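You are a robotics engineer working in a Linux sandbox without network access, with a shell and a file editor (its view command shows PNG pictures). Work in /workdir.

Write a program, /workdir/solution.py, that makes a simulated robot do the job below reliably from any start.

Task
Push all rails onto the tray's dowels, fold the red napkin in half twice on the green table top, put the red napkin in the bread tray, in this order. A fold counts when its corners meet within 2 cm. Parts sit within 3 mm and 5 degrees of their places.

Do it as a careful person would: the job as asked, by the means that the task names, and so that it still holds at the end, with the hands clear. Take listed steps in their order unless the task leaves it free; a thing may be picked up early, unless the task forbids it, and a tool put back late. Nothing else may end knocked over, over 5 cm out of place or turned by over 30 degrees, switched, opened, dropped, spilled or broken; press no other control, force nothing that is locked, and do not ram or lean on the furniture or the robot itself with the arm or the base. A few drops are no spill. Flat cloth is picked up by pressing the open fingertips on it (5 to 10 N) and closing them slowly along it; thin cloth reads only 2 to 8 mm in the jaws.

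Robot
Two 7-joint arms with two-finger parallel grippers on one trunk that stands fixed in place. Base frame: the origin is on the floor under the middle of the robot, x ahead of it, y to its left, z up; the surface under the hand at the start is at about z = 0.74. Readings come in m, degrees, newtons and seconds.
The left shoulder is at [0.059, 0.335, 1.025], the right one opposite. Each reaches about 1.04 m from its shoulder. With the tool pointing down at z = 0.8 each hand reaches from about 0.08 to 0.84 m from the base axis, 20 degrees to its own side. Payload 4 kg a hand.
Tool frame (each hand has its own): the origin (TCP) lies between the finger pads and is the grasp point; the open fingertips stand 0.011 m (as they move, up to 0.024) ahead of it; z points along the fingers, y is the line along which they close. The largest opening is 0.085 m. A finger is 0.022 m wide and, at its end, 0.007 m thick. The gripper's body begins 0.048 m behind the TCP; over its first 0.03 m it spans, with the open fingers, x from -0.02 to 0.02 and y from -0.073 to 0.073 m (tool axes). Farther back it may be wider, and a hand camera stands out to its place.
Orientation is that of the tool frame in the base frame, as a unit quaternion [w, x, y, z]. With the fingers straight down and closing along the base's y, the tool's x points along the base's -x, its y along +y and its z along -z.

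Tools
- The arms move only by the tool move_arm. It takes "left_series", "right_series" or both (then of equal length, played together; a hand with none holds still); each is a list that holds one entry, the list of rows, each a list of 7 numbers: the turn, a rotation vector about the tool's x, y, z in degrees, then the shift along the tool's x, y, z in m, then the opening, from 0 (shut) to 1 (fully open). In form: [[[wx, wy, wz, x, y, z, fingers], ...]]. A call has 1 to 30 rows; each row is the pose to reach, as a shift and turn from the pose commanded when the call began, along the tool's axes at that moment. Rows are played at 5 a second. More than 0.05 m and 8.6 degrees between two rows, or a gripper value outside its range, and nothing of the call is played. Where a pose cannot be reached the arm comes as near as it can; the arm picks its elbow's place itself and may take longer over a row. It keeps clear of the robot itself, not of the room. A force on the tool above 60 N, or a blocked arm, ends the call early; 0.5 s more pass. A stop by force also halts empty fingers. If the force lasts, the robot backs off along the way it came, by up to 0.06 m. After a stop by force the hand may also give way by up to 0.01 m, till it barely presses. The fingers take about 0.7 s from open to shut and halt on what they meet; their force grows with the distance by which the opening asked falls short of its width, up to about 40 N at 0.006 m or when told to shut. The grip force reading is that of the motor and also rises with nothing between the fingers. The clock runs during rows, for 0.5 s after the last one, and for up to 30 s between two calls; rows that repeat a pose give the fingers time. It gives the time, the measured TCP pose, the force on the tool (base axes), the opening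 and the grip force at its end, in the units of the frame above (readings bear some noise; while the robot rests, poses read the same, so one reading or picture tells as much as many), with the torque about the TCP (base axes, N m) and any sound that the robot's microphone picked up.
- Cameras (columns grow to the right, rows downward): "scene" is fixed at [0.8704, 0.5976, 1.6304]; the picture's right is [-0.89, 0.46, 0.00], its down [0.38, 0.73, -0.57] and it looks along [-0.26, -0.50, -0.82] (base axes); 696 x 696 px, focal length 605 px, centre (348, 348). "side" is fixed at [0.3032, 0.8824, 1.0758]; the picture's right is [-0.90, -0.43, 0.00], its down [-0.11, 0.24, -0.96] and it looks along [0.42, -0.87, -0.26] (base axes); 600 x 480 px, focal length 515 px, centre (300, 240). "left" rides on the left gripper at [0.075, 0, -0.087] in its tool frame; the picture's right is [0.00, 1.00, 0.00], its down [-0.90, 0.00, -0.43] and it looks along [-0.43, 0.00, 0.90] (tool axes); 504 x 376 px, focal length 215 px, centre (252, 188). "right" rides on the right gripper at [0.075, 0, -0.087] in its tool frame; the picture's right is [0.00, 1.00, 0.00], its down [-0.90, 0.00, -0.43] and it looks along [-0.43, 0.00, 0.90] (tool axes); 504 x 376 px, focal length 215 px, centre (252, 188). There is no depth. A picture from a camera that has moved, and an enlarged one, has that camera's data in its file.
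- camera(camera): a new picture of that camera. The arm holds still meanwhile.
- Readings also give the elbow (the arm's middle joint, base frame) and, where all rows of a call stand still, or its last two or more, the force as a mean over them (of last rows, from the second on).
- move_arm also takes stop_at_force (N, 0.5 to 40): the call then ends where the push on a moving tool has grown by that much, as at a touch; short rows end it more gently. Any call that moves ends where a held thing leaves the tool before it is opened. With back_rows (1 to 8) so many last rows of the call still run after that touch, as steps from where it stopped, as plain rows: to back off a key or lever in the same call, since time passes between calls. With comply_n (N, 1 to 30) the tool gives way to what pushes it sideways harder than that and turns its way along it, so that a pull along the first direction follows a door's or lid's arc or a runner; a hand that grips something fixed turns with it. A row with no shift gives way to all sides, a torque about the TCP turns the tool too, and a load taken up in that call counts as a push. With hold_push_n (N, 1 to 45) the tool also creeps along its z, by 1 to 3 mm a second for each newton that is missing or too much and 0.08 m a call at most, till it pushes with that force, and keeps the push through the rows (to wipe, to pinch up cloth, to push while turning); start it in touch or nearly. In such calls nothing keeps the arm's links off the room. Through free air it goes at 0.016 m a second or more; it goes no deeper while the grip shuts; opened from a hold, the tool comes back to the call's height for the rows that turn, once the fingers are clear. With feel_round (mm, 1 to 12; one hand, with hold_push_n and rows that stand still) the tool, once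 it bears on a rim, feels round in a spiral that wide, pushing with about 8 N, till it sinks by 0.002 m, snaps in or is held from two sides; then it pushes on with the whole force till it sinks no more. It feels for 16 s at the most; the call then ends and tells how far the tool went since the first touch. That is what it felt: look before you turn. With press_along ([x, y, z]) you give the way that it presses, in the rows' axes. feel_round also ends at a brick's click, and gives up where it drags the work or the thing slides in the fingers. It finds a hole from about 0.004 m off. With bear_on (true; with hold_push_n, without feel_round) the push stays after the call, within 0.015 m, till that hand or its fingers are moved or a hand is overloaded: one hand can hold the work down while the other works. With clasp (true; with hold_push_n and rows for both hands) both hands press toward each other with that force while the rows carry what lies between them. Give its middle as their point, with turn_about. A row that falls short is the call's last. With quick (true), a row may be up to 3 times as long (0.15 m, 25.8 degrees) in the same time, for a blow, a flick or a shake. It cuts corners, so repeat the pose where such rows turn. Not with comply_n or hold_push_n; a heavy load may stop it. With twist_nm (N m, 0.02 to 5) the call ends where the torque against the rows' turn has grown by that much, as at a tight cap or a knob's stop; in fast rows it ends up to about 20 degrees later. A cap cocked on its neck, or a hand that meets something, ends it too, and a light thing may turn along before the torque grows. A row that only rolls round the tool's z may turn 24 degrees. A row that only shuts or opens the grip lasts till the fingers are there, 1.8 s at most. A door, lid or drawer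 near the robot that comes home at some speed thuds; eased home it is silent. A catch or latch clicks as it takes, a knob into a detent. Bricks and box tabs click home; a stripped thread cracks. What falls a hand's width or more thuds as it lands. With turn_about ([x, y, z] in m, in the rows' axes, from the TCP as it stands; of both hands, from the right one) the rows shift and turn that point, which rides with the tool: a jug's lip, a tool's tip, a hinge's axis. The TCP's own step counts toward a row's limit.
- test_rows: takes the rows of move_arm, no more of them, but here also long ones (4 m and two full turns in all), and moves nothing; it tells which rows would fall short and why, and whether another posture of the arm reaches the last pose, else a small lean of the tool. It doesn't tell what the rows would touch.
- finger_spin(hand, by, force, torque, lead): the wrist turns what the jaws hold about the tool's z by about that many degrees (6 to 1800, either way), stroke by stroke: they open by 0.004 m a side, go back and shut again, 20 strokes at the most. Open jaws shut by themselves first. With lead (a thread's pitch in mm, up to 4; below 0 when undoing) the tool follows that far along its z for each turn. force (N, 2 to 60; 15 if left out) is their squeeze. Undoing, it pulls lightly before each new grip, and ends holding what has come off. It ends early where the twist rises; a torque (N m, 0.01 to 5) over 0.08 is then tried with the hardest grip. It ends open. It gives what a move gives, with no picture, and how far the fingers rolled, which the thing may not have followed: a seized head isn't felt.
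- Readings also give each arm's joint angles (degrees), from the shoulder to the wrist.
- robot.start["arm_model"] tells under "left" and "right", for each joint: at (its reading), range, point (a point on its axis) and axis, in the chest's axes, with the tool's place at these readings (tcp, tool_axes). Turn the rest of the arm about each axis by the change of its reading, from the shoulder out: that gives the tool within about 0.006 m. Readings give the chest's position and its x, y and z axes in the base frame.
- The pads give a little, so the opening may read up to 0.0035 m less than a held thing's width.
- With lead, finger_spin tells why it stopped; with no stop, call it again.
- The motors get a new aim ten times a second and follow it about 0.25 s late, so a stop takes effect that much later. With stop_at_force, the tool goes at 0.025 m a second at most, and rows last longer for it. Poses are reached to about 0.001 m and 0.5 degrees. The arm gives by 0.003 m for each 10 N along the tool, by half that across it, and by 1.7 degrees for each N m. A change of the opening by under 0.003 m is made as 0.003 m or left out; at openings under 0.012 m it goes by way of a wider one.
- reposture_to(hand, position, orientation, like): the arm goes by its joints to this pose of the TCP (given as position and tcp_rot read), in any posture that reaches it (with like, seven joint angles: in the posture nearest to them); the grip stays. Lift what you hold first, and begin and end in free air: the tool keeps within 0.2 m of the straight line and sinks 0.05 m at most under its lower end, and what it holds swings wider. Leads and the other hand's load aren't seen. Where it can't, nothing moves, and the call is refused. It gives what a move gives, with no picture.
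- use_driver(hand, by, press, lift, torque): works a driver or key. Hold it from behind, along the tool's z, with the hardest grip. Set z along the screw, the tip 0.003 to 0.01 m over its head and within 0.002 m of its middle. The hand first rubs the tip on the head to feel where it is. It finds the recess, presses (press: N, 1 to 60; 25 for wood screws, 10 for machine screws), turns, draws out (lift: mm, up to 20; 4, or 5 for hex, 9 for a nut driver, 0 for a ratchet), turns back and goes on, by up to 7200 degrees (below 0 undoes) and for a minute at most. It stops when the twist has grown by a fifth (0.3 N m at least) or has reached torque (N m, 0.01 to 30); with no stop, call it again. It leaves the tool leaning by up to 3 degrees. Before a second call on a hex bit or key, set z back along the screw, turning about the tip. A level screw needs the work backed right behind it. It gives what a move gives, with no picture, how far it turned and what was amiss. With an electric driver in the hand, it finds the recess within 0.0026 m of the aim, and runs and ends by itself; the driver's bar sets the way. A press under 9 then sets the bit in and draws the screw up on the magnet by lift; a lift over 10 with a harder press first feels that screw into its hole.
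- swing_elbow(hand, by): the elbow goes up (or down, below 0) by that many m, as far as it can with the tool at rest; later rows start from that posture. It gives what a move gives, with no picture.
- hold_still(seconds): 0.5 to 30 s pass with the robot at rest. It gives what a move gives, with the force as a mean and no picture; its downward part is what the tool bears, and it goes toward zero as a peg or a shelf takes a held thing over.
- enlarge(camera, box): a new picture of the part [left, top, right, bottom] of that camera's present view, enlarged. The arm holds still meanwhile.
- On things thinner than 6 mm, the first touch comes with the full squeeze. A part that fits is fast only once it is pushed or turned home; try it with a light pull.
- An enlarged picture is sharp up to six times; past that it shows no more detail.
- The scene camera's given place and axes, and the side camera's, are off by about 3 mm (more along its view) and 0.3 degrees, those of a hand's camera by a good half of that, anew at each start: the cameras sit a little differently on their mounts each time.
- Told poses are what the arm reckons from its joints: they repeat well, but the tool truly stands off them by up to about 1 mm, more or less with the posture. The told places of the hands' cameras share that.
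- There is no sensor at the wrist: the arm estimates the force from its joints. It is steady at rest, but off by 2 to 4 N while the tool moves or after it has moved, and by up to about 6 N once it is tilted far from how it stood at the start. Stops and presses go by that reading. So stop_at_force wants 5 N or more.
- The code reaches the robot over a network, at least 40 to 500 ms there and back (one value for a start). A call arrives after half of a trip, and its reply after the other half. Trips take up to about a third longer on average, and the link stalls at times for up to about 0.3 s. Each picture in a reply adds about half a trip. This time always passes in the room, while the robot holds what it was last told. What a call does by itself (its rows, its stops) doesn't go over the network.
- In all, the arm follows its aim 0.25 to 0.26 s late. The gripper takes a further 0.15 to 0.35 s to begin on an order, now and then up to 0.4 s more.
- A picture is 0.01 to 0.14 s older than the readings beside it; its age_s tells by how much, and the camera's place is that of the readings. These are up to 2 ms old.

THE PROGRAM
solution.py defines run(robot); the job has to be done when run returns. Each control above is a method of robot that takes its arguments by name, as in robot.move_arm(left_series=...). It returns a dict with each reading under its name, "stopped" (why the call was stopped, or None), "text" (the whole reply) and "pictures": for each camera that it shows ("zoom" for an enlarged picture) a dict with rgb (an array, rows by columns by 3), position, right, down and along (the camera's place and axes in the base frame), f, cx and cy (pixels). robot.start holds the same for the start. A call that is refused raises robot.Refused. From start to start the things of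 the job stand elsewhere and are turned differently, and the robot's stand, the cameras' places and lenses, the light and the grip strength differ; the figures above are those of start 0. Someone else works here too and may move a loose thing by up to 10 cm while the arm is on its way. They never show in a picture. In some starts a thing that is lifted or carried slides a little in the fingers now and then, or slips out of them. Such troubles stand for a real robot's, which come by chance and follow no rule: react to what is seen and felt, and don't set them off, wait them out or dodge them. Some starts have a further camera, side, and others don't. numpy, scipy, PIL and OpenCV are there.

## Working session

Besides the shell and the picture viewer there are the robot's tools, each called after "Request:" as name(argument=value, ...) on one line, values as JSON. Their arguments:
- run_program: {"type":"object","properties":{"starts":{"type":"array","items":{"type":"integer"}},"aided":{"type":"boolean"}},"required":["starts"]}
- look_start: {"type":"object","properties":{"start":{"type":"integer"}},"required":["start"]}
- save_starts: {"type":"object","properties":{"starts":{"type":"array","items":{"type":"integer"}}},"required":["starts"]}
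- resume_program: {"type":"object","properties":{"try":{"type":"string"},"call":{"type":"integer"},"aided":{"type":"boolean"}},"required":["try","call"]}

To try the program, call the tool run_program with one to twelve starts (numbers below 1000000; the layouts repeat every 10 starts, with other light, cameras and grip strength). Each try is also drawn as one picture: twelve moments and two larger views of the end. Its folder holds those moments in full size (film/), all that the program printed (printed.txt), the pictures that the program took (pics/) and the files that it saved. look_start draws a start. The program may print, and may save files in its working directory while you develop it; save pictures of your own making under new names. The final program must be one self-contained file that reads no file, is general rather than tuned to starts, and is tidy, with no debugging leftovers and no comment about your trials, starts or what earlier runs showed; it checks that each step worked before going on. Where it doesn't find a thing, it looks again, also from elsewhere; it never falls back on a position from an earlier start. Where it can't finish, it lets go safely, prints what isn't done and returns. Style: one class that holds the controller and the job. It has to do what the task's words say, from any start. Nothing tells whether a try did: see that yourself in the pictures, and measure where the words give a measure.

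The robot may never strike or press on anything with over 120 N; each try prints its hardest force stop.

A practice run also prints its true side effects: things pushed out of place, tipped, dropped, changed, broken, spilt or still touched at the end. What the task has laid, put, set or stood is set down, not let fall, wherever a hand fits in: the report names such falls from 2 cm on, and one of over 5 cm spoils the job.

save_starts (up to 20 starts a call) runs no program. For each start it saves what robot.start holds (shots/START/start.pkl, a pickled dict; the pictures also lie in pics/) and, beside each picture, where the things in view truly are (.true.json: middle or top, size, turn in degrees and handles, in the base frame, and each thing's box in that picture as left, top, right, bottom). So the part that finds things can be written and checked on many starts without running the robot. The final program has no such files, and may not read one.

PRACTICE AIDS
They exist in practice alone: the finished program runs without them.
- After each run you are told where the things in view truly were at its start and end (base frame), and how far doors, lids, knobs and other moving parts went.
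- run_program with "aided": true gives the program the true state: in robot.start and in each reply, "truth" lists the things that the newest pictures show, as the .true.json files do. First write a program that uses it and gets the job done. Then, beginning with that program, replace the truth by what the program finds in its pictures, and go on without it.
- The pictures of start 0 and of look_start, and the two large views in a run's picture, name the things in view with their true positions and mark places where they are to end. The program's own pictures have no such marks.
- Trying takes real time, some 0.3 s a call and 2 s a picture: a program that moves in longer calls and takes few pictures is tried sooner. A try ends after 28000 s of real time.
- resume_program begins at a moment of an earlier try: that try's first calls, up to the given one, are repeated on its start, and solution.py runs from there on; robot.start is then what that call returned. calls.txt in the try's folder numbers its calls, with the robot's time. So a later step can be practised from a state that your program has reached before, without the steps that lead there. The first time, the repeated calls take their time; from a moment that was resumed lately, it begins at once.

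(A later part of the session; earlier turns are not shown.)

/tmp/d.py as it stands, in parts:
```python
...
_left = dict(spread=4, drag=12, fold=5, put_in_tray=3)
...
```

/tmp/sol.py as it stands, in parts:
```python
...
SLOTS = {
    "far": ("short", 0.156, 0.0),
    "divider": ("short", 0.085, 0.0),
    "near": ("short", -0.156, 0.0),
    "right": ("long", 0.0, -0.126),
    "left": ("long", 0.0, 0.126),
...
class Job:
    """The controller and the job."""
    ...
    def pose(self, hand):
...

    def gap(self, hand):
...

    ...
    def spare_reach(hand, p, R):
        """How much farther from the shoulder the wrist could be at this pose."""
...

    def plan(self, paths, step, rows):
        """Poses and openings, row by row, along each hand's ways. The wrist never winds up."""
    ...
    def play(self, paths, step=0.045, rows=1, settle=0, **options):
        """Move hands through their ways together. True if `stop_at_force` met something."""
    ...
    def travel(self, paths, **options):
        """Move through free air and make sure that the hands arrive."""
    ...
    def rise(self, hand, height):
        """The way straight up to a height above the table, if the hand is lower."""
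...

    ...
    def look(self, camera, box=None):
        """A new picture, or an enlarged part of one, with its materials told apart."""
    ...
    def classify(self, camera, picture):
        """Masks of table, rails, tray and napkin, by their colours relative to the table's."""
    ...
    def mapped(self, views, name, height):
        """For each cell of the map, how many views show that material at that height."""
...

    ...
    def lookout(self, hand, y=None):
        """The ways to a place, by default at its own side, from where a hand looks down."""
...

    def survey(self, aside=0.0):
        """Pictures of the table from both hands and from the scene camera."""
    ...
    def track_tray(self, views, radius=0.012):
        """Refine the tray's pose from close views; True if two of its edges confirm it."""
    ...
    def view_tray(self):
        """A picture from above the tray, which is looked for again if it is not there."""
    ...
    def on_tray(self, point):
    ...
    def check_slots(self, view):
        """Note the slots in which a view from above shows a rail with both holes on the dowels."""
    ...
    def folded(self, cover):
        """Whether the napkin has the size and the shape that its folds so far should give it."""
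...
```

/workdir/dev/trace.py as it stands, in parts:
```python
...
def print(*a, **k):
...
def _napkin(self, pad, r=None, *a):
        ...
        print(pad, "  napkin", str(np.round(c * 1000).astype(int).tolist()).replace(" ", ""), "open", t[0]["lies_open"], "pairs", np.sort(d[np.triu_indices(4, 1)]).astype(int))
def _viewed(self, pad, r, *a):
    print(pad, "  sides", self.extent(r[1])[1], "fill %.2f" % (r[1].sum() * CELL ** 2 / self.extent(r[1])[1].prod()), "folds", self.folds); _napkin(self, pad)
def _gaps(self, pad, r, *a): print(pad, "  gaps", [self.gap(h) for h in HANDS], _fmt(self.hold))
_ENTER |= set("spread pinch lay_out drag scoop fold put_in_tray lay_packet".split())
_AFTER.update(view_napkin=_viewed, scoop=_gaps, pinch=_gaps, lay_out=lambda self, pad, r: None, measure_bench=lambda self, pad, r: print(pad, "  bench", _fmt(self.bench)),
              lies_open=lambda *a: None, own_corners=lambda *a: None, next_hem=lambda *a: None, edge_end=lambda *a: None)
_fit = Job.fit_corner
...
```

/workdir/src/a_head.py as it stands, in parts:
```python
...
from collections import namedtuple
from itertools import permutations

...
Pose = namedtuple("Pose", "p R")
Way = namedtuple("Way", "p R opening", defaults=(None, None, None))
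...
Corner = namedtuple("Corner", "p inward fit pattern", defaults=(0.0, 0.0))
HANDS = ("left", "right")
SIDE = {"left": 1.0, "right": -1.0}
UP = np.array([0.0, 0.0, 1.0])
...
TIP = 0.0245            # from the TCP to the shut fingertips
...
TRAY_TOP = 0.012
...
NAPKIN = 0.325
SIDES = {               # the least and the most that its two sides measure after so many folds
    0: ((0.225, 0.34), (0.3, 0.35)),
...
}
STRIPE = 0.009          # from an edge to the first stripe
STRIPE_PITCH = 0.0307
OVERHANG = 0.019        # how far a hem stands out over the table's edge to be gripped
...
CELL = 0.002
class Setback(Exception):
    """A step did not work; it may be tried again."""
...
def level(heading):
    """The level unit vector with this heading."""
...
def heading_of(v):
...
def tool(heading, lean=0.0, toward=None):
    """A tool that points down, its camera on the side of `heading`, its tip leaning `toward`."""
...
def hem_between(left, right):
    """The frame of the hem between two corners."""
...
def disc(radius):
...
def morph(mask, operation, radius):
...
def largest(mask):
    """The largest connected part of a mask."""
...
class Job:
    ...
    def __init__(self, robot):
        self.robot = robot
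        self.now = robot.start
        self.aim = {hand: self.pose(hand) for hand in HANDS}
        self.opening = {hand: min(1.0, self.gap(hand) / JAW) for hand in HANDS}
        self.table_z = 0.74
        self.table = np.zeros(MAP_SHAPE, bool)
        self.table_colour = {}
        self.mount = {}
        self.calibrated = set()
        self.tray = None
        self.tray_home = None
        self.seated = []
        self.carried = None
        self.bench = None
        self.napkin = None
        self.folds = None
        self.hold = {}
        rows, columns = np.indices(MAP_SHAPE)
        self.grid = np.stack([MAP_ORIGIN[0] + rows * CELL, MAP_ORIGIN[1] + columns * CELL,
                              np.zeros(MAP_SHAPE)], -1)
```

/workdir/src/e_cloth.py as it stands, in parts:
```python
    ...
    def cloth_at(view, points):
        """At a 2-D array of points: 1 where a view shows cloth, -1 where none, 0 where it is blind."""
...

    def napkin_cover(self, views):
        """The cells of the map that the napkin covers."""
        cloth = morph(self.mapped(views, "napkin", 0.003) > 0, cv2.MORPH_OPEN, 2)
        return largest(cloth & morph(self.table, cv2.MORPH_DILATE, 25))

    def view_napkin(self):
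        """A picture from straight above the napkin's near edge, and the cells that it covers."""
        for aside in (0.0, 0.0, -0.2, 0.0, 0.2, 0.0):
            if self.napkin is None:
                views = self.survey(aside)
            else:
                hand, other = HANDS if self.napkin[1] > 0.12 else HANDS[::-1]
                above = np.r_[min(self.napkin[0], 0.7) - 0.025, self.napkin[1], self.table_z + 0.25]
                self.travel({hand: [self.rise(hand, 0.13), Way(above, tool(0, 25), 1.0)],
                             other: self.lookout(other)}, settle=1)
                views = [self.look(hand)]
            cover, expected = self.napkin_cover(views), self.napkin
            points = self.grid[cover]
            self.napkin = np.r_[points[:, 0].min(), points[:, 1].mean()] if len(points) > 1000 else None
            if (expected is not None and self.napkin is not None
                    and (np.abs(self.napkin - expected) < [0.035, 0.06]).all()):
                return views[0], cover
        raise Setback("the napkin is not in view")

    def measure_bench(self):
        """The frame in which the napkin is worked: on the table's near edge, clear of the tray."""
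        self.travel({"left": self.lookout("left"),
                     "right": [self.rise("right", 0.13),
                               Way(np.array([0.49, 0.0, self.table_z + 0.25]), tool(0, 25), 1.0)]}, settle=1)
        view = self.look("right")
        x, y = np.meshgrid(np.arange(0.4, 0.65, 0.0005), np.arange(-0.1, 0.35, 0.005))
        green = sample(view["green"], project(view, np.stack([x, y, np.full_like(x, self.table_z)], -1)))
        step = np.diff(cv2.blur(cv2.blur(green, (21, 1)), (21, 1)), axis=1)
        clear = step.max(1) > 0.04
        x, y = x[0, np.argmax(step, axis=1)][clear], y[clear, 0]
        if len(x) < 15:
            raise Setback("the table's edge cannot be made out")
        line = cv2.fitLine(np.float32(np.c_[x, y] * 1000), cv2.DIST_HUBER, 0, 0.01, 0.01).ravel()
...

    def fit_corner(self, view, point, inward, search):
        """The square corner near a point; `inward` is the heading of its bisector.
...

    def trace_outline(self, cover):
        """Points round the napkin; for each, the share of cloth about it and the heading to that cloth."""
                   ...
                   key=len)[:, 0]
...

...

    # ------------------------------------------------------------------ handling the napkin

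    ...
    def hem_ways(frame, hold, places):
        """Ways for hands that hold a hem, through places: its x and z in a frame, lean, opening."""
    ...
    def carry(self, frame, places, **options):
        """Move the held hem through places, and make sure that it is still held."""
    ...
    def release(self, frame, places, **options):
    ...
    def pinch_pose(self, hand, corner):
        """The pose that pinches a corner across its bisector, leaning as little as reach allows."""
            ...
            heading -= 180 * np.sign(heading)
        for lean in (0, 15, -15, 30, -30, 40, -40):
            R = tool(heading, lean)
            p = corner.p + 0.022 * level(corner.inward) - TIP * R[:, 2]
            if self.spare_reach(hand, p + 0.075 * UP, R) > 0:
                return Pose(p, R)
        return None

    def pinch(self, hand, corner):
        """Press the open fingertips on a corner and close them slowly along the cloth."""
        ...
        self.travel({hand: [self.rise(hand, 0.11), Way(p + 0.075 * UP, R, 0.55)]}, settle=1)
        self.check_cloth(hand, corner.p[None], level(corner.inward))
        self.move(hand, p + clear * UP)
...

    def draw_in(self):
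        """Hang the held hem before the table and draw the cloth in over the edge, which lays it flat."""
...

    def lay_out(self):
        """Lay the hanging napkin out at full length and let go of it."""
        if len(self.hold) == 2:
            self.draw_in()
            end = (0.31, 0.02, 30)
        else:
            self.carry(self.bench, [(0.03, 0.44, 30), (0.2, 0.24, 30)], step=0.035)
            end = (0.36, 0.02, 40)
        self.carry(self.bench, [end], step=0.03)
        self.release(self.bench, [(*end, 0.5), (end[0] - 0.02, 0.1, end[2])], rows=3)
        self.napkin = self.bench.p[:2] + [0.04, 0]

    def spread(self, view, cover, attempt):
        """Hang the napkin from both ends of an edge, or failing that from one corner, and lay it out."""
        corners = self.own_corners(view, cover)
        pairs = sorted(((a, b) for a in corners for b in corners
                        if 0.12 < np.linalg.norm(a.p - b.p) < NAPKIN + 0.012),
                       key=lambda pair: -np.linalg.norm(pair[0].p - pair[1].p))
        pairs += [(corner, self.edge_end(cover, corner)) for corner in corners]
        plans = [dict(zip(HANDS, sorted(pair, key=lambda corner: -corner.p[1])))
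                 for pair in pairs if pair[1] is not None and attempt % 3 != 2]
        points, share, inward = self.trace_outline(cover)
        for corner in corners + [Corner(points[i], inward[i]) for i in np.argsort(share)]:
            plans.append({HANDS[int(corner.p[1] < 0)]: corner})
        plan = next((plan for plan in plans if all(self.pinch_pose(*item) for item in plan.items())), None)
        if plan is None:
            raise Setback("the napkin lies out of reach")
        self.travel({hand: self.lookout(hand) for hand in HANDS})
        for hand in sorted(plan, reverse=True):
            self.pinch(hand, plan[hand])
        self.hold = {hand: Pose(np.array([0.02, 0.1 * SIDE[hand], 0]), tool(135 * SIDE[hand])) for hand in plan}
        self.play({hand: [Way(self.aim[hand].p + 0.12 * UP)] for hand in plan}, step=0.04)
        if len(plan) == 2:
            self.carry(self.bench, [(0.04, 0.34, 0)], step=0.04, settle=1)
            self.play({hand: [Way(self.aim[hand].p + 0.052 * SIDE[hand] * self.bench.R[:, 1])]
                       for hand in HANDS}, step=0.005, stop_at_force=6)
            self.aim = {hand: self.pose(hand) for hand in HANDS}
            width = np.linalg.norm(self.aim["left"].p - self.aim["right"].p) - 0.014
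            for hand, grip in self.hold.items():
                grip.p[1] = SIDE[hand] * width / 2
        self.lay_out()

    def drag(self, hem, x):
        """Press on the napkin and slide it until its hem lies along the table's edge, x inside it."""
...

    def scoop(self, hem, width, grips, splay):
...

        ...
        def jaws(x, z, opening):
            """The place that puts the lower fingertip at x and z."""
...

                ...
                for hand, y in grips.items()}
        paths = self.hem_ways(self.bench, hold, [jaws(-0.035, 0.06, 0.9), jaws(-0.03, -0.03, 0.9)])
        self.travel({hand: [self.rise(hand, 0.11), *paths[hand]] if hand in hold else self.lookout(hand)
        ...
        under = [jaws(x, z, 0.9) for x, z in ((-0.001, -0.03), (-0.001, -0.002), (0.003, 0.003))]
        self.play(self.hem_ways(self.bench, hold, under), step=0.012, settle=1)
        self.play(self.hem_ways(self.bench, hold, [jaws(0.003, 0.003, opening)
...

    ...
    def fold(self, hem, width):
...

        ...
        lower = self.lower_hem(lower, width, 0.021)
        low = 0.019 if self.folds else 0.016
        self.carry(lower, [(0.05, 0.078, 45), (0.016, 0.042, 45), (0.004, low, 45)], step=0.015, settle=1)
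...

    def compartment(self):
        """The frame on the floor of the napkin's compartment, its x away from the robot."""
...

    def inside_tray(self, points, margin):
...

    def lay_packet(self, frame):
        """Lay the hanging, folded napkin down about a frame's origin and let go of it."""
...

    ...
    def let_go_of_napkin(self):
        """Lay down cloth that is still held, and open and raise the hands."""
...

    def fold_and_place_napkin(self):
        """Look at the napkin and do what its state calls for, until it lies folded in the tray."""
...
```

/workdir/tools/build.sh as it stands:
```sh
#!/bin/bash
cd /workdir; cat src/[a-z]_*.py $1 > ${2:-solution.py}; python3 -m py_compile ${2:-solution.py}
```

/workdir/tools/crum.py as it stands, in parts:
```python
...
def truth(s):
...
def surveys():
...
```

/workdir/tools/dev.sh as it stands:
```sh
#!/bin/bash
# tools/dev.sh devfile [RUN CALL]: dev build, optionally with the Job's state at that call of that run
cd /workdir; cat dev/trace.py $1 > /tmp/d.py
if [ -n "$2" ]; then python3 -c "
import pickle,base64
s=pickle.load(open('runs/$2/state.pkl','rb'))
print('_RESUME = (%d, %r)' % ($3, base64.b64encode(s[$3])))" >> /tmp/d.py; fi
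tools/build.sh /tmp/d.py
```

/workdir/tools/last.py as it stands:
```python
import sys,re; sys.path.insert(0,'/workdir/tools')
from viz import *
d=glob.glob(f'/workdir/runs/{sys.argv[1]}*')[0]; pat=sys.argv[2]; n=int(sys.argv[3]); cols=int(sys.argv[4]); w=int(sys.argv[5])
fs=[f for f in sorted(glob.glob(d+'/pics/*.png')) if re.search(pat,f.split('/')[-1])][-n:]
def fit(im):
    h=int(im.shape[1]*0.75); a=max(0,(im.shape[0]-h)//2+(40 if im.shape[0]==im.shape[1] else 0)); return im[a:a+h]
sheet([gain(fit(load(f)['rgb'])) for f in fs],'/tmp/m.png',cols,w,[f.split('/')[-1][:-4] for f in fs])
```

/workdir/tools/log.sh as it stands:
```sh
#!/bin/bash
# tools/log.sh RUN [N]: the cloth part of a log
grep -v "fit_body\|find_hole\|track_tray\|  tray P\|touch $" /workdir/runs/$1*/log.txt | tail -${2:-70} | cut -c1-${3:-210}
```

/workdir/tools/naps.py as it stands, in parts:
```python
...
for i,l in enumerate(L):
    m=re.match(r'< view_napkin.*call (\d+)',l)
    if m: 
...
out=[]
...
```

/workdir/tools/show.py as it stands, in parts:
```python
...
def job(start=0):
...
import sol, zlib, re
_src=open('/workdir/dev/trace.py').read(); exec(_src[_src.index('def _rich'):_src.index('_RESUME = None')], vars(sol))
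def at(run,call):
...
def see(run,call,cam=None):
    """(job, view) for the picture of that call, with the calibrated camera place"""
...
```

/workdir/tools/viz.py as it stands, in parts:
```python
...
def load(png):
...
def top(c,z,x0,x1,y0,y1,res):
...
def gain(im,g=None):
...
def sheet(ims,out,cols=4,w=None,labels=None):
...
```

```bash
cd /workdir; tools/log.sh 040 100 200;  python3 tools/last.py 040 '(left|right|zoom)' 18 6 330
```

```text
< view_napkin = (view, arr(440, 1000)) [call 265 cpu 0.1]
   sides [0.1617 0.3238] fill 0.96 folds 1
   napkin [[798,95,744],[480,79,735],[478,79,732],[797,96,741]] open 0.5 pairs [  3   3 317 318 319 320]
< next_hem = [[ 0.478   0.0778  0.74  ]
 [ 0.4815 -0.0817  0.74  ]] [call 265 cpu 0.0]
> fold (P([ 0.4798 -0.002   0.74  ]|[1.3 0.  0. ]), 0.1595)  [call 265 t=431]
  > scoop (P([ 0.4798 -0.002   0.74  ]|[1.3 0.  0. ]), 0.1595, {left: 0.0557, right: -0.0557}, 13)  [call 265 t=431]
      carried (0.0, 0.04, 45) gaps [0.002, 0.002] [[-1.6, 0.4, -1.1], [2.5, -1.0, 2.5]]
       napkin [[786,100,744],[481,75,801],[481,75,799],[786,101,741]] open 0.48 pairs [  2   3 310 311 311 311]
     gaps [0.002, 0.002] {left: P([0.0236 0.0552 0.    ]|[  88.6   13.  -180. ]), right: P([ 0.0208 -0.0563  0.    ]|[-91.4  13.  180. ])}
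      carried (-0.033, 0.32, 10) gaps [0.002, 0.002] [[-0.9, -0.2, 0.3], [1.2, -0.3, 3.0]]
      carried (0.28, 0.11, 30) gaps [0.002, 0.002] [[-2.0, -0.2, -0.8], [1.8, -2.6, 0.8]]
      carried (0.135, 0.15, 10) gaps [0.002, 0.002] [[-0.6, 0.8, -0.5], [1.1, 0.2, 0.7]]
      lower corner ([0.5782 0.1055 0.742 ], -55.1878, 0.7287, 0.15731622)
       napkin [[578,104,741],[712,75,919],[712,76,918],[573,98,744]] open 0.26 pairs [  1   8 223 223 224 224]
      lower corner ([ 0.5587 -0.0499  0.742 ], 34.8122, 0.8462, -0.03427537)
       napkin [[578,104,741],[712,75,919],[712,76,918],[573,98,744]] open 0.26 pairs [  1   8 223 223 224 224]
      carried (0.065, 0.095, 35) gaps [0.002, 0.002] [[-1.1, 0.3, -1.9], [2.5, -0.5, 3.3]]
      lower corner ([0.5754 0.1049 0.742 ], -50.1569, 0.8604, 0.14416811)
       napkin [[576,104,741],[648,94,859],[649,95,858],[571,97,744]] open 0.26 pairs [  1   9 138 138 138 138]
      lower corner ([ 0.564  -0.0523  0.742 ], 39.8431, 0.9843, -0.08512495)
       napkin [[576,104,741],[648,94,859],[649,95,858],[571,97,744]] open 0.26 pairs [  1   9 138 138 138 138]
      carried (0.004, 0.019, 45) gaps [0.002, 0.002] [[-1.0, -1.4, -0.7], [1.5, -1.9, 2.7]]
       napkin [[574,104,741],[581,101,780],[582,102,778],[569,97,744]] open 0.25 pairs [ 2  9 36 37 38 39]
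< view_napkin = (view, arr(440, 1000)) [call 286 cpu 0.1]
   sides [0.1644 0.1677] fill 0.96 folds 2
   napkin [[574,104,741],[574,108,745],[575,109,744],[568,97,741]] open 0.26 pairs [ 1  5  5  9 13 14]
< next_hem = [[ 0.57    0.1072  0.74  ]
 [ 0.5601 -0.0552  0.74  ]] [call 286 cpu 0.0]
> drag (P([0.565 0.026 0.74 ]|[-3.5  0.   0. ]), -0.0190)  [call 286 t=466]
< view_napkin = (view, arr(440, 1000)) [call 292 cpu 0.1]
   sides [0.1643 0.1663] fill 0.97 folds 2
   napkin [[485,79,737],[485,84,745],[485,85,744],[479,73,739]] open 0.26 pairs [ 1  8  9  9 13 14]
< next_hem = [[ 0.4825  0.0853  0.74  ]
 [ 0.4781 -0.0789  0.74  ]] [call 292 cpu 0.0]
> put_in_tray (P([0.4803 0.0032 0.74  ]|[-1.5  0.   0. ]), 0.1643)  [call 292 t=476]
  > scoop (P([0.4803 0.0032 0.74  ]|[-1.5  0.   0. ]), 0.1643, {right: 0.0200}, 0)  [call 292 t=476]
  ! scoop: the napkin is no longer where it was seen [call 294]
! put_in_tray: the napkin is no longer where it was seen [call 294]
Once more: the napkin is no longer where it was seen
< view_napkin = (view, arr(440, 1000)) [call 297 cpu 0.1]
   sides [0.1639 0.1647] fill 0.98 folds 2
   napkin [[485,79,737],[485,84,745],[485,85,744],[479,73,739]] open 0.26 pairs [ 1  8  9  9 13 14]
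< next_hem = [[ 0.4812  0.0839  0.74  ]
 [ 0.4788 -0.0798  0.74  ]] [call 297 cpu 0.0]
> put_in_tray (P([0.48   0.0021 0.74  ]|[-0.8  0.   0. ]), 0.1637)  [call 297 t=490]
  > scoop (P([0.48   0.0021 0.74  ]|[-0.8  0.   0. ]), 0.1637, {right: 0.0200}, 0)  [call 297 t=490]
      carried (0.0, 0.04, 45) gaps [0.0852, 0.0027] [[-0.3, 0.4, -1.4], [2.9, -1.1, 0.9]]
       napkin [[474,70,770],[485,84,793],[486,85,791],[476,69,785]] open 0.23 pairs [ 2 15 19 19 28 29]
     gaps [0.0852, 0.0027] {right: P([0.0217 0.0203 0.    ]|[-89.3   0.  180. ])}
      carried (0.08, 0.21, 15) gaps [0.0852, 0.0027] [[-0.6, 0.2, -0.5], [1.5, -0.8, 0.6]]
      carried (0.062, 0.2, 15) gaps [0.0852, 0.0027] [[-1.0, 0.2, -0.7], [1.5, -1.4, 2.2]]
  > lay_packet (P([ 0.6733 -0.4153  0.752 ]|[0. 0. 0.]))  [call 306 t=507]
      carried (0.062, 0.15, 15) gaps [0.0852, 0.0027] [[-0.9, 0.2, -0.8], [2.2, -1.7, 1.7]]
      carried (-0.073, 0.018, 32) gaps [0.0852, 0.0027] [[-1.1, 0.1, -0.4], [0.8, -2.8, 2.4]]
       napkin [[597,-344,773],[608,-333,788],[609,-333,786],[597,-349,783]] open 0.24 pairs [ 2 11 20 20 20 21]
< view_napkin = (view, arr(440, 1000)) [call 312 cpu 0.1]
   sides [0.1736 0.1753] fill 0.94 folds 2
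   napkin [[591,-343,753],[595,-332,758],[595,-332,757],[586,-346,755]] open 0.26 pairs [ 1  6 12 12 16 16]
END call 312 t 518.5
```

View /tmp/m.png

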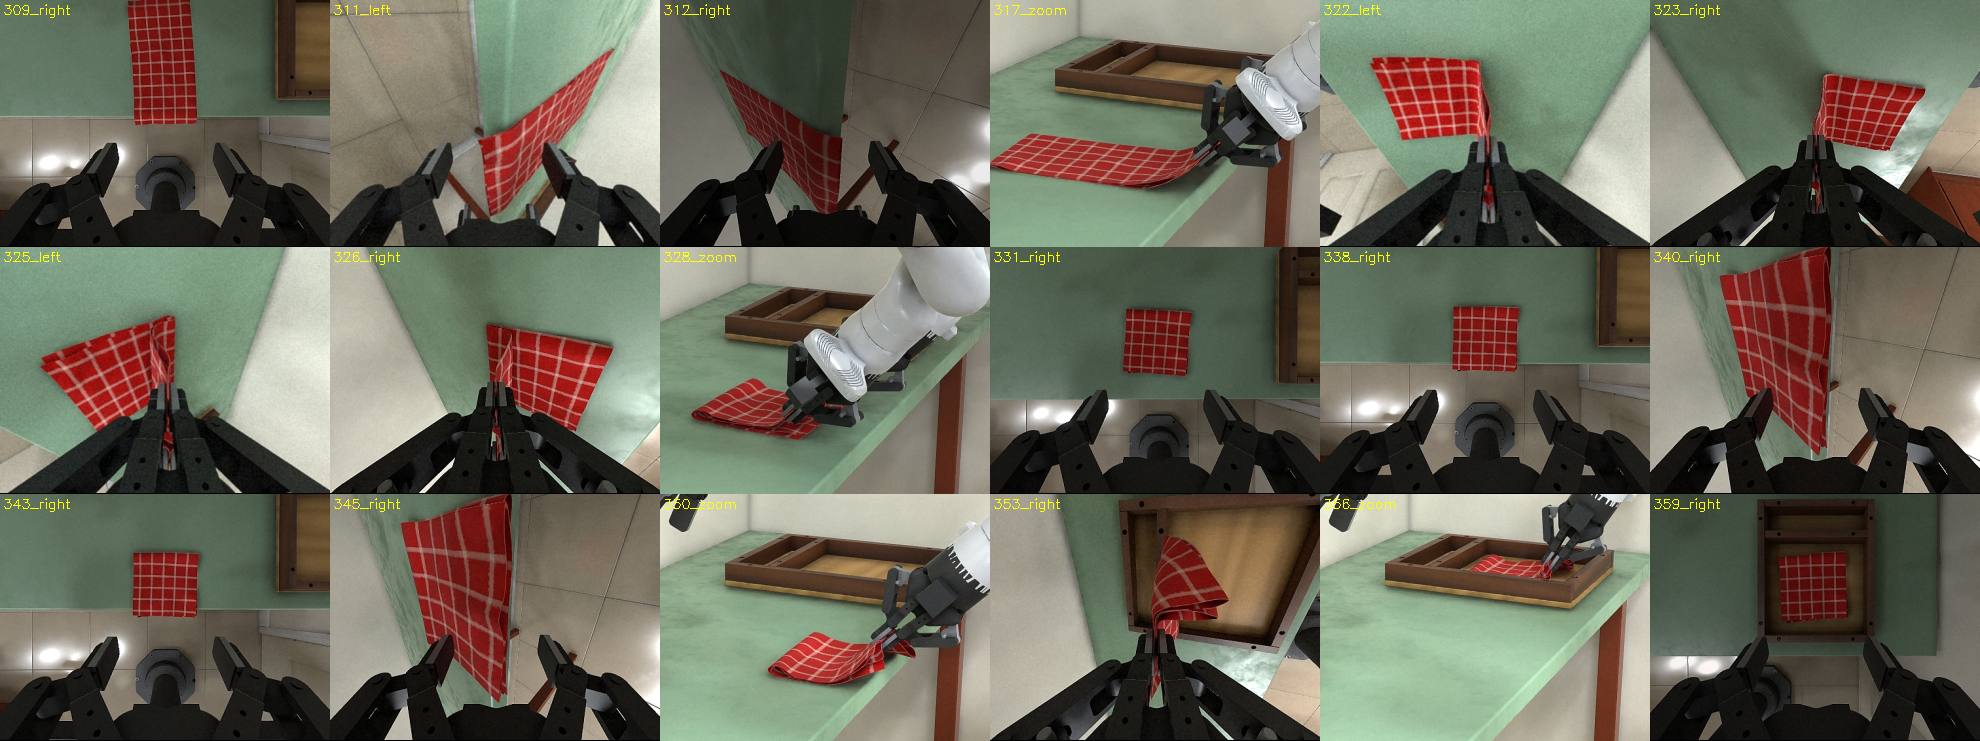

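```bash
cd /workdir
python3 - <<'E'
p='/workdir/src/e_cloth.py'; s=open(p).read()
def rep(a,b):
    global s
    assert s.count(a)==1,a
    s=s.replace(a,b)
def between(a,b,new):
    global s
    i=s.index(a); j=s.index(b,i); s=s[:i]+new+s[j:]
between('    def napkin_cover(','    def measure_bench(','''    def view_napkin(self):
        """A picture from straight above the napkin's near edge; notes the cells that it covers."""
        for aside in (0.0, 0.0, -0.2, 0.0, 0.2, 0.0, 0.0):
            if self.napkin is None:
                views = self.survey(aside)
            else:
                hand, other = HANDS if self.napkin[1] > 0.12 else HANDS[::-1]
                above = np.r_[min(self.napkin[0], 0.7) - 0.012, self.napkin[1], self.table_z + 0.275]
                self.travel({hand: [self.rise(hand, 0.13), Way(above, tool(0, 25), 1.0)],
                             other: self.lookout(other)}, settle=1)
                views = [self.look(hand)]
            cloth = morph(self.mapped(views, "napkin", 0.003) > 0, cv2.MORPH_OPEN, 2)
            self.cover = largest(cloth & morph(self.table, cv2.MORPH_DILATE, 25))
            points, expected = self.grid[self.cover], self.napkin
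            self.napkin = np.r_[points[:, 0].min(), points[:, 1].mean()] if len(points) > 1000 else None
            if (expected is not None and self.napkin is not None
                    and (np.abs(self.napkin - expected) < [0.025, 0.06]).all()):
                return views[0]
        raise Setback("the napkin is not in view")

''')
between('    def trace_outline(','    # ------------------------------------------------------------------ handling the napkin','''    def trace_outline(self):
        """Points round the napkin; for each, the share of cloth about it and the heading to that cloth."""
        ring = max(cv2.findContours(self.cover.astype(np.uint8), cv2.RETR_EXTERNAL, cv2.CHAIN_APPROX_NONE)[0],
                   key=len)[:, 0]
        kernel, offsets = disc(10) / disc(10).sum(), np.indices((21, 21)) - 10
        share, x, y = (cv2.filter2D(np.float32(self.cover), -1, kernel * weight)[ring[:, 1], ring[:, 0]]
                       for weight in (1, *offsets))
        points = self.grid[ring[:, 1], ring[:, 0]] + self.table_z * UP
        return points, share, np.degrees(np.arctan2(y, x))

    def outline_tips(self, bluntest):
        """The places where the napkin's outline stands out, the sharpest first."""
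        points, share, inward = self.trace_outline()
        tips = []
        for i in np.argsort(share):
            if share[i] < bluntest and all(np.linalg.norm(points[i] - tip.p) > 0.025 for tip in tips):
                tips.append(Corner(points[i], inward[i]))
        return tips

    def own_corners(self, view):
        """The napkin's own corners that lie flat and free, the clearest first."""
        corners = (self.fit_corner(view, tip.p, tip.inward, 0.012) for tip in self.outline_tips(0.42))
        return sorted((corner for corner in corners if corner.fit > 0.8 and corner.pattern > 0.4),
                      key=lambda corner: -corner.pattern)

    def edge_ends(self, corner):
        """For both edges from a corner, the farthest tip to which the outline runs unbroken."""
        points, share, inward = self.trace_outline()
        start, ends = np.argmin(np.linalg.norm(points - corner.p, axis=1)), []
        for sense in (1, -1):
            walk = (start + sense * np.arange(0, len(points) // 2, 3)) % len(points)
            length = np.r_[0, np.cumsum(np.linalg.norm(np.diff(points[walk], axis=0), axis=1))]
            fitting = ((np.maximum.accumulate(share[walk]) < 0.65) & (length < NAPKIN)
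                       & (np.linalg.norm(points[walk] - corner.p, axis=1) > 0.14))
            merit = (2 * np.minimum(length, 0.22) - share[walk])[fitting]
            if fitting.any():
                i = walk[fitting][np.argmax(merit)]
                ends.append((merit.max(), Corner(points[i], inward[i])))
        return [end for _, end in sorted(ends, key=lambda end: -end[0])]

    def lies_open(self, view):
        """Whether the napkin lies spread out, with both corners of its near hem flat and free."""
        ends = self.next_hem(0)
        corners = [] if ends is None else self.own_corners(view)
        return bool(corners) and all(min(np.linalg.norm(corner.p - end) for corner in corners) < 0.02
                                     for end in ends)

    def next_hem(self, folds):
        """The left and right end of the hem to grip next; None unless the shape fits so many folds."""
        points = self.grid[self.cover][:, :2]
        rectangle = cv2.minAreaRect(np.float32(points))
        box, hems = np.c_[cv2.boxPoints(rectangle), np.full(4, self.table_z)], []
        for ends in permutations(box, 2):
            hem = hem_between(*ends)
            size = np.linalg.norm(ends[0] - ends[1]), 2 * hem.R[:, 0] @ (box.mean(0) - hem.p)
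            if (all(least < side < most for side, (least, most) in zip(size, SHAPES[folds]))
                    and len(points) * CELL ** 2 > 0.85 * np.prod(size) and (folds == 1 or hem.R[0, 0] > 0.7)):
                hems.append(ends)
        return max(hems, key=lambda ends: hem_between(*ends).R[:, 0] @ level(20), default=None)

    def check_cloth(self, hand, point):
        """Make sure, by a hand's camera, that the cloth about a point still lies as it was seen."""
        near = np.linalg.norm(self.grid[..., :2] - point[:2], axis=-1) < 0.05
        seen = self.cloth_at(self.look(hand), self.grid[near][None] + (self.table_z + 0.004) * UP)[0]
        inside, outside = (part.sum() / max(np.abs(part).sum(), 1)
                           for part in (seen[self.cover[near]], seen[~self.cover[near]]))
        if inside < 0.5 or outside > -0.4:
            raise Setback("the napkin is no longer where it was seen")

''')
rep("self.check_cloth(hand, corner.p[None], level(corner.inward))","self.check_cloth(hand, corner.p)")
between('    def lay_out(','    def drag(','''    def lay_out(self):
        """Lay the hanging napkin out at full length and let go of it."""
        self.draw_in()
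        self.carry(self.bench, [(0.32, 0.02, 30)], step=0.03)
        self.release(self.bench, [(0.32, 0.02, 30, 0.5), (0.3, 0.1, 30)], rows=3)
        self.napkin = self.bench.p[:2] + [0.1, 0]

    def pinch_plans(self, view):
        """Corners for the hands to hang the napkin from, those most likely to open it first."""
        def span(pair):
            return np.linalg.norm(pair[0].p - pair[1].p)

        corners, tips = self.own_corners(view), self.outline_tips(0.52)
        pairs = sorted((pair for pair in combinations(corners, 2) if 0.14 < span(pair) < NAPKIN + 0.012),
                       key=span, reverse=True)
        pairs += [(corner, end) for corner in corners for end in self.edge_ends(corner)]
        pairs += sorted((pair for pair in combinations(tips[:6], 2) if 0.14 < span(pair) < NAPKIN),
                        key=span, reverse=True)
        plans = [dict(zip(HANDS, sorted(pair, key=lambda corner: -corner.p[1]))) for pair in pairs]
        plans += [{HANDS[int(corner.p[1] < 0)]: corner} for corner in corners + tips]
        return [plan for plan in plans if all(self.pinch_pose(*item) for item in plan.items())]

    def spread(self, plan):
        """Hang the napkin from its pinched corners, draw it taut between them and lay it out."""
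        self.travel({hand: self.lookout(hand) for hand in HANDS})
        for hand in sorted(plan, reverse=True):
            self.pinch(hand, plan[hand])
        half = min(0.1, np.linalg.norm(np.ptp([self.aim[hand].p for hand in plan], axis=0)) / 2)
        self.hold = {hand: Pose(np.array([0.02, half * SIDE[hand], 0]),
                                tool(135 * SIDE[hand], 10, -90 * SIDE[hand])) for hand in plan}
        self.play({hand: [Way(self.aim[hand].p + 0.12 * UP)] for hand in plan}, step=0.04)
        self.carry(self.bench, [(0.04, 0.34, 0)], step=0.04, settle=1)
        if len(plan) == 2:
            before = self.aim["left"].p - self.aim["right"].p
            self.play({hand: [Way(self.aim[hand].p + (0.152 - half) * SIDE[hand] * self.bench.R[:, 1])]
                       for hand in HANDS}, step=0.005, stop_at_force=6)
            self.aim = {hand: self.pose(hand) for hand in HANDS}
            gained = (self.aim["left"].p - self.aim["right"].p - before) @ self.bench.R[:, 1]
            for hand, grip in self.hold.items():
                grip.p[1] += SIDE[hand] * (gained - 0.014) / 2
        self.lay_out()

''')
rep('''        for lean in (0, 15, -15, 30, -30, 40, -40):
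            R = tool(heading, lean)
            p = corner.p + 0.022 * level(corner.inward) - TIP * R[:, 2]
            if self.spare_reach(hand, p + 0.075 * UP, R) > 0:
''','''        spot = corner.p + 0.022 * level(corner.inward)
        for lean in (0, 15, -15, 30, -30, 40, -40) if spot[0] > self.bench.p[0] + 0.015 else ():
            R = tool(heading, lean)
            p = spot - TIP * R[:, 2]
            if self.spare_reach(hand, p + 0.075 * UP, R) > 0:
''')
between('        paths = self.hem_ways(self.bench, hold, [jaws(-0.035','        self.play(self.hem_ways(self.bench, hold, under)','''        paths = self.hem_ways(self.bench, hold, [jaws(-0.035, 0.06, 0.9)])
        self.travel({hand: [self.rise(hand, 0.11), *paths[hand]] if hand in hold else self.lookout(hand)
                     for hand in HANDS}, settle=1)
        for hand in hold:
            self.check_cloth(hand, hem.p + SIDE[hand] * width / 2 * hem.R[:, 1])
        self.travel(self.hem_ways(self.bench, hold, [jaws(-0.03, -0.03, 0.9)]))
        under = [jaws(x, z, 0.9) for x, z in ((-0.001, -0.03), (-0.001, -0.002), (0.003, 0.003))]
''')
between('        low = 0.019 if self.folds','    def compartment(','''        lower = Pose(lower.p + lower.R @ SHEAR * self.folds, lower.R)
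        low = 0.019 if self.folds else 0.016
        self.carry(lower, [(0.05, 0.078, 45), (0.016, 0.042, 45), (0.004, low, 45)], step=0.015, settle=1)
        self.release(lower, [(0.004, low, 45, 0.17)] * 3 + [(-0.036, low + 0.012, 45), (-0.041, 0.1, 45)],
                     step=0.015)
        self.view_napkin()
        ends = self.next_hem(self.folds + 1)
        if ends is None or np.ptp(self.grid[self.cover] @ lower.R[:, 0]) > NAPKIN / 2 + 0.011:
            raise Setback("the fold's corners do not meet")
        self.folds += 1

''')
s=s[:s.index('    def fold_and_place_napkin(')]+'''    def work_hem(self, view, ends):
        """Bring a hem over the table's edge, or, once it is there, fold or carry the napkin by it."""
        heading = heading_of(hem_between(*ends).R[:, 0])
        ends = np.array([[*self.fit_corner(view, end, heading - 45 * side, 0.012).p[:2], self.table_z]
                         for end, side in zip(ends, (1, -1))])
        hem, width = hem_between(*ends), np.linalg.norm(ends[0] - ends[1])
        x, y, _ = ((ends - self.bench.p) @ self.bench.R).T
        if np.abs(x + OVERHANG - 0.001).max() < 0.006 and abs(y.mean()) < 0.02 and y[0] > y[1]:
            (self.fold if self.folds < 2 else self.put_in_tray)(hem, width)
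        elif x.min() > 0 and hem.R[:, 0] @ self.bench.R[:, 0] > np.cos(np.radians(15)):
            self.drag(hem, -OVERHANG)
        else:
            self.drag(hem, 0.035)

    def fold_and_place_napkin(self):
        """Look at the napkin and do what its state calls for, until it lies folded in the tray."""
        failures = 0
        for _ in range(45):
            try:
                self.let_go_of_napkin()
                if self.bench is None:
                    self.view_tray()
                    self.measure_bench()
                view = self.view_napkin()
                if self.folds == 2 and self.lies_in_tray(view):
                    return
                if self.folds is None or self.next_hem(self.folds) is None:
                    self.folds = 0 if self.lies_open(view) else None
                if self.folds is not None:
                    self.work_hem(view, self.next_hem(self.folds))
                else:
                    plans = self.pinch_plans(view)
                    if not plans:
                        raise Setback("the napkin lies out of reach")
                    self.spread(plans[failures // 2 % len(plans)])
                failures = 0
            except Setback as setback:
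                print("Once more:", setback)
                failures += 1
        raise Setback("the napkin does not lie folded in the tray")
'''
rep('''    def lay_packet(''','''    def lies_in_tray(self, view):
        """Whether a view from above shows the napkin in its compartment, and still folded."""
        if not self.on_tray(np.r_[self.napkin, self.table_z]):
            return False
        self.track_tray([view], 0.02)
        points = self.grid[largest(self.mapped([view], "napkin", TRAY_TOP + 0.004) > 0)]
        sides = cv2.minAreaRect(np.float32(points[:, :2]))[1]
        return self.inside_tray(points, 0.02).mean() > 0.95 and 0.125 < min(sides) and max(sides) < 0.19

    def lay_packet(''')
open(p,'w').write(s)
p='/workdir/src/a_head.py'; s=open(p).read()
rep("import permutations","import combinations, permutations")
between("SIDES = {","STRIPE = 0.009 ","""SHAPES = {              # after so many folds: the least and the most along a hem, and across it
    0: ((0.3, 0.35), (0.175, 0.345)),
    1: ((0.14, 0.178), (0.172, 0.345)),
    2: ((0.14, 0.185), (0.135, 0.18)),
}
SHEAR = np.array([-0.002, -0.005, 0.0])     # from the outline of a doubled hem to its corners' middle
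""")
rep("        self.napkin = None\n","        self.napkin = None\n        self.cover = None\n")
open(p,'w').write(s)
p='/workdir/dev/trace.py'; s=open(p).read()
between('def _viewed(','def _gaps(','''def _viewed(self, pad, r, *a):
    sides = np.sort(cv2.minAreaRect(np.float32(self.grid[self.cover][:, :2]))[1])
    print(pad, "  sides", sides, "fill %.2f" % (self.cover.sum() * CELL ** 2 / sides.prod()), "folds", self.folds); _napkin(self, pad)
''')
rep(" next_hem=lambda *a: None, edge_end=lambda *a: None"," lies_in_tray=lambda *a: None")
open(p,'w').write(s)
p='/workdir/tools/naps.py'; s=open(p).read()
rep("re.match(r'< view_napkin","re.match(r' *< view_napkin")
open(p,'w').write(s)
E
cat src/z_run.py; sed -n '/def let_go_of_napkin/,/def work_hem/p' src/e_cloth.py
```

```text
    def run(self):
        self.build_tray()
        self.fold_and_place_napkin()


def run(robot):
    Job(robot).run()
    def let_go_of_napkin(self):
        """Lay down cloth that is still held, and open and raise the hands."""
        self.aim = {hand: self.pose(hand) for hand in HANDS}
        self.hold = {hand: grip for hand, grip in self.hold.items() if self.gap(hand) >= EMPTY}
        if self.hold and min(self.aim[hand].p[2] for hand in self.hold) > self.table_z + 0.08:
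            for hand in set(HANDS) - set(self.hold):
                self.travel({hand: self.lookout(hand)})
            if self.folds == 2:
                self.lay_packet(compose(self.bench, Pose(np.array([0.13, 0, 0]), np.eye(3))))
            else:
                self.lay_out()
        self.hold = {}
        low = [hand for hand in HANDS if self.aim[hand].p[2] < self.table_z + 0.08]
        if low:
            self.play({hand: [Way(self.aim[hand].p + 0.003 * UP, opening=max(self.opening[hand], 0.4)),
                              Way(self.aim[hand].p + 0.003 * UP - 0.04 * self.aim[hand].R[:, 2] * [1.4, 1.4, 0.4])]
                       for hand in low}, step=0.015, rows=3)

    def work_hem(self, view, ends):
```

```bash
cd /workdir && python3 - <<'E'
p='/workdir/src/e_cloth.py'; s=open(p).read()
def rep(a,b):
    global s
    assert s.count(a)==1,a
    s=s.replace(a,b)
rep('''        self.draw_in()
        self.carry(self.bench, [(0.32, 0.02, 30)], step=0.03)
        self.release(self.bench, [(0.32, 0.02, 30, 0.5), (0.3, 0.1, 30)], rows=3)
''','''        x, lean = (0.32, 30) if len(self.hold) == 2 else (0.37, 40)
        self.draw_in()
        self.carry(self.bench, [(x, 0.02, lean)], step=0.03)
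        self.release(self.bench, [(x, 0.02, lean, 0.5), (x - 0.02, 0.1, lean)], rows=3)
''')
i=s.index("        low = [hand for hand in HANDS if self.aim[hand].p[2] < self.table_z + 0.08]"); j=s.index("    def work_hem(")
s=s[:i]+'''        paths = {hand: [Way(p + 0.003 * UP, opening=max(self.opening[hand], 0.4)),
                        Way(p + 0.003 * UP - R[:, 2] * [0.056, 0.056, 0.016])]
                 for hand, (p, R) in self.aim.items() if p[2] < self.table_z + 0.08}
        if paths:
            self.play(paths, step=0.015, rows=3)

'''+s[j:]
open(p,'w').write(s)
open('/workdir/src/z_run.py','w').write('''
    # ------------------------------------------------------------------ the job

    def confirm_rails(self):
        self.check_slots(self.view_tray())
        if len(self.seated) < len(SLOTS):
            raise Setback("a rail is no longer seen on its dowels")

    def clear_hands(self):
        """Set down what is held, and raise the open hands."""
        for step in (self.let_go if self.bench is None else self.let_go_of_napkin,
                     lambda: self.play({hand: [self.rise(hand, 0.2), Way(opening=1.0)] for hand in HANDS})):
            try:
                step()
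            except Setback as setback:
                print("While letting go:", setback)

    def run(self):
        steps = [("pushing the rails onto the dowels", self.build_tray),
                 ("folding the napkin and putting it in the tray", self.fold_and_place_napkin),
                 ("the last check of the rails", self.confirm_rails)]
        try:
            while steps:
                steps[0][1]()
                del steps[0]
            print("The rails are on their dowels, and the folded napkin lies in the tray.")
        except Setback as setback:
            print("Stopped, since %s. Not done: %s." % (setback, "; ".join(name for name, _ in steps)))
        finally:
            self.clear_hands()


def run(robot):
    Job(robot).run()
''')
E
cat > dev/full.py <<'E'
_carry = Job.carry
def _carry2(self, frame, places, **k):
    _carry(self, frame, places, **k)
    if self.folds is not None and places[-1][1] < 0.05: print("      carried", places[-1], "gaps", [self.gap(h) for h in HANDS])
Job.carry = _carry2
_left.update(spread=4, drag=10, fold=4, put_in_tray=3)
E
tools/dev.sh dev/full.py; tools/build.sh "" /tmp/sol.py; cat > /tmp/t.py <<'E'
import sys; sys.path.insert(0,'/workdir/tools')
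from show import *
for call in (205,227,261,308,359):
    try: j,v=see('038_start5',call)
    except Exception as e: print(call,e); continue
    cloth = morph(j.mapped([v], "napkin", 0.003) > 0, cv2.MORPH_OPEN, 2); j.cover=largest(cloth & morph(j.table, cv2.MORPH_DILATE, 25))
    print(call,j.lies_open(v),[[ (h[0],np.round(c.p[:2],3).tolist(),round(float(c.pattern),2)) for h,c in p.items()] for p in j.pinch_plans(v)[:3]])
E
python3 /tmp/t.py
```

```text
205 False [[('l', [0.614, 0.01], 0.62), ('r', [0.686, -0.212], 0.66)], [('l', [0.614, 0.01], 0.62), ('r', [0.576, -0.132], 0.0)], [('l', [0.792, -0.06], 0.0), ('r', [0.572, -0.128], 0.0)]]
227 True [[('l', [0.603, 0.151], 0.48), ('r', [0.622, -0.166], 0.67)], [('l', [0.608, 0.148], 0.0), ('r', [0.622, -0.166], 0.67)], [('l', [0.603, 0.151], 0.48), ('r', [0.626, -0.162], 0.0)]]
261 False [[('l', [0.624, 0.156], 0.0), ('r', [0.74, 0.014], 0.0)], [('l', [0.612, 0.092], 0.0), ('r', [0.74, 0.014], 0.0)], [('l', [0.612, 0.092], 0.0)]]
308 False [[('l', [0.544, 0.206], 0.0), ('r', [0.852, 0.146], 0.0)], [('l', [0.852, 0.146], 0.0), ('r', [0.634, 0.074], 0.0)], [('l', [0.852, 0.078], 0.0), ('r', [0.634, 0.074], 0.0)]]
359 False [[('l', [0.876, -0.128], 0.0), ('r', [0.56, -0.134], 0.0)], [('l', [0.876, -0.128], 0.0), ('r', [0.614, -0.162], 0.0)], [('l', [0.684, -0.006], 0.0), ('r', [0.876, -0.128], 0.0)]]
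```

```bash
cd /workdir && cat tools/crum.py | head -40
```

```text
import sys; sys.path.insert(0,'/workdir/tools')
from viz import *
import os,re
def truth(s):
    for f in glob.glob(f'/workdir/shots/{s}/pics/*scene.true.json')+glob.glob(f'/workdir/shots/{s}/*scene.true.json'):
        t=json.load(open(f)); t=t if isinstance(t,list) else t.get('things',t)
        return np.array([x for x in t if 'napkin' in x['name'] and 'own_corners' in x][0]['own_corners'])
def surveys():
    out={}
    for d in sorted(glob.glob('/workdir/runs/0[12]*')):
        s=int(d.split('start')[-1])
        for f in sorted(glob.glob(d+'/pics/*_right.png'))[:6]:
            j=json.load(open(f[:-4]+'.json'))
            if j['position'][2]>1.0 and abs(j['position'][1]+0.12)<0.03 and '000_' not in f: out.setdefault(s,f); break
    return out
if __name__=='__main__':
    S=surveys(); print(sorted(S)); ims=[];lab=[]
    for s in range(10):
        f=S.get(s) or S.get(s+10); t=truth(s); m=t.mean(0); x0,y0=m[0]-0.17,m[1]-0.17
        im=np.ascontiguousarray(gain(top(load(f),0.742,x0,x0+0.34,y0,y0+0.34,0.001)))
        for i,p in enumerate(t): cv2.circle(im,(int((p[1]-y0)*1000),int((p[0]-x0)*1000)),5,[(255,255,0),(0,255,255),(0,0,255),(255,0,255)][i],1)
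        ims.append(im[::-1,::-1]); lab.append(str(s)); print(s,(t*1000).astype(int).tolist())
    sheet(ims,'/tmp/m.png',5,None,lab)
```

```bash
cd /workdir && cat > tools/plans.py <<'E'
"""first pinch plan on the survey picture of each layout"""
import sys; sys.path.insert(0,'/workdir/tools')
from show import *
import crum
def cover(j,v):
    j.cover=largest(morph(j.mapped([v], "napkin", 0.003) > 0, cv2.MORPH_OPEN, 2))
def paint(j,v,plans,t=()):
    m=j.grid[j.cover].mean(0); x0,y0=m[0]-0.19,m[1]-0.19
    im=np.ascontiguousarray(viz.gain(viz.top(v,0.742,x0,x0+0.38,y0,y0+0.38,0.001))); P=lambda p:(int((p[1]-y0)*1000),int((p[0]-x0)*1000))
    for p in t: cv2.circle(im,P(p),5,(255,255,0),1)
    for k,pl in list(enumerate(plans[:3]))[::-1]:
        c=list(pl.values()); cv2.line(im,P(c[0].p),P(c[-1].p),[(0,255,255),(0,0,255),(255,255,255)][k],2 if k==0 else 1)
    return im[::-1,::-1]
if __name__=='__main__':
    S=crum.surveys(); ims=[]
    for s in range(10):
        j=job(s); v=j.classify('right',viz.load(S.get(s) or S.get(s+10))); v['gripper']=np.zeros(v['light'].shape,bool)
        j.bench=Pose(np.array([.5,0,.74]),np.eye(3)); cover(j,v); t=crum.truth(s); pl=j.pinch_plans(v)
        pts,share,_=j.trace_outline(); a,b=(np.argmin(np.linalg.norm(pts-q,axis=1)) for q in t[[3,2]]); n=len(pts)
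        w=min([(a+sg*np.arange((sg*(b-a))%n))%n for sg in (1,-1)],key=lambda w:pts[w,0].mean())
        print(s,'max share on edge %.2f'%share[w].max(),'len %.3f'%np.linalg.norm(np.diff(pts[w[::3]],axis=0),axis=1).sum(),[(round(float(c.fit),2),round(float(c.pattern),2)) for c in j.own_corners(v)])
        ims.append(paint(j,v,pl,t))
    viz.sheet(ims,'/tmp/m.png',5,None,list(range(10)))
E
python3 tools/plans.py
```

```text
0 max share on edge 0.71 len 0.301 [(0.94, 0.72), (0.93, 0.63)]
1 max share on edge 0.72 len 0.299 [(0.94, 0.71), (0.94, 0.67)]
2 max share on edge 0.59 len 0.316 [(0.93, 0.86), (0.91, 0.78)]
3 max share on edge 0.67 len 0.295 [(0.92, 0.71), (0.92, 0.62)]
4 max share on edge 0.69 len 0.406 [(0.9, 0.74)]
5 max share on edge 0.71 len 0.294 [(0.93, 0.7), (0.93, 0.64)]
6 max share on edge 0.70 len 0.297 [(0.91, 0.78), (0.89, 0.75)]
7 max share on edge 0.60 len 0.308 [(0.96, 0.74), (0.9, 0.46)]
8 max share on edge 0.71 len 0.300 [(0.9, 0.67), (0.91, 0.64)]
9 max share on edge 0.60 len 0.295 [(0.94, 0.77)]
```

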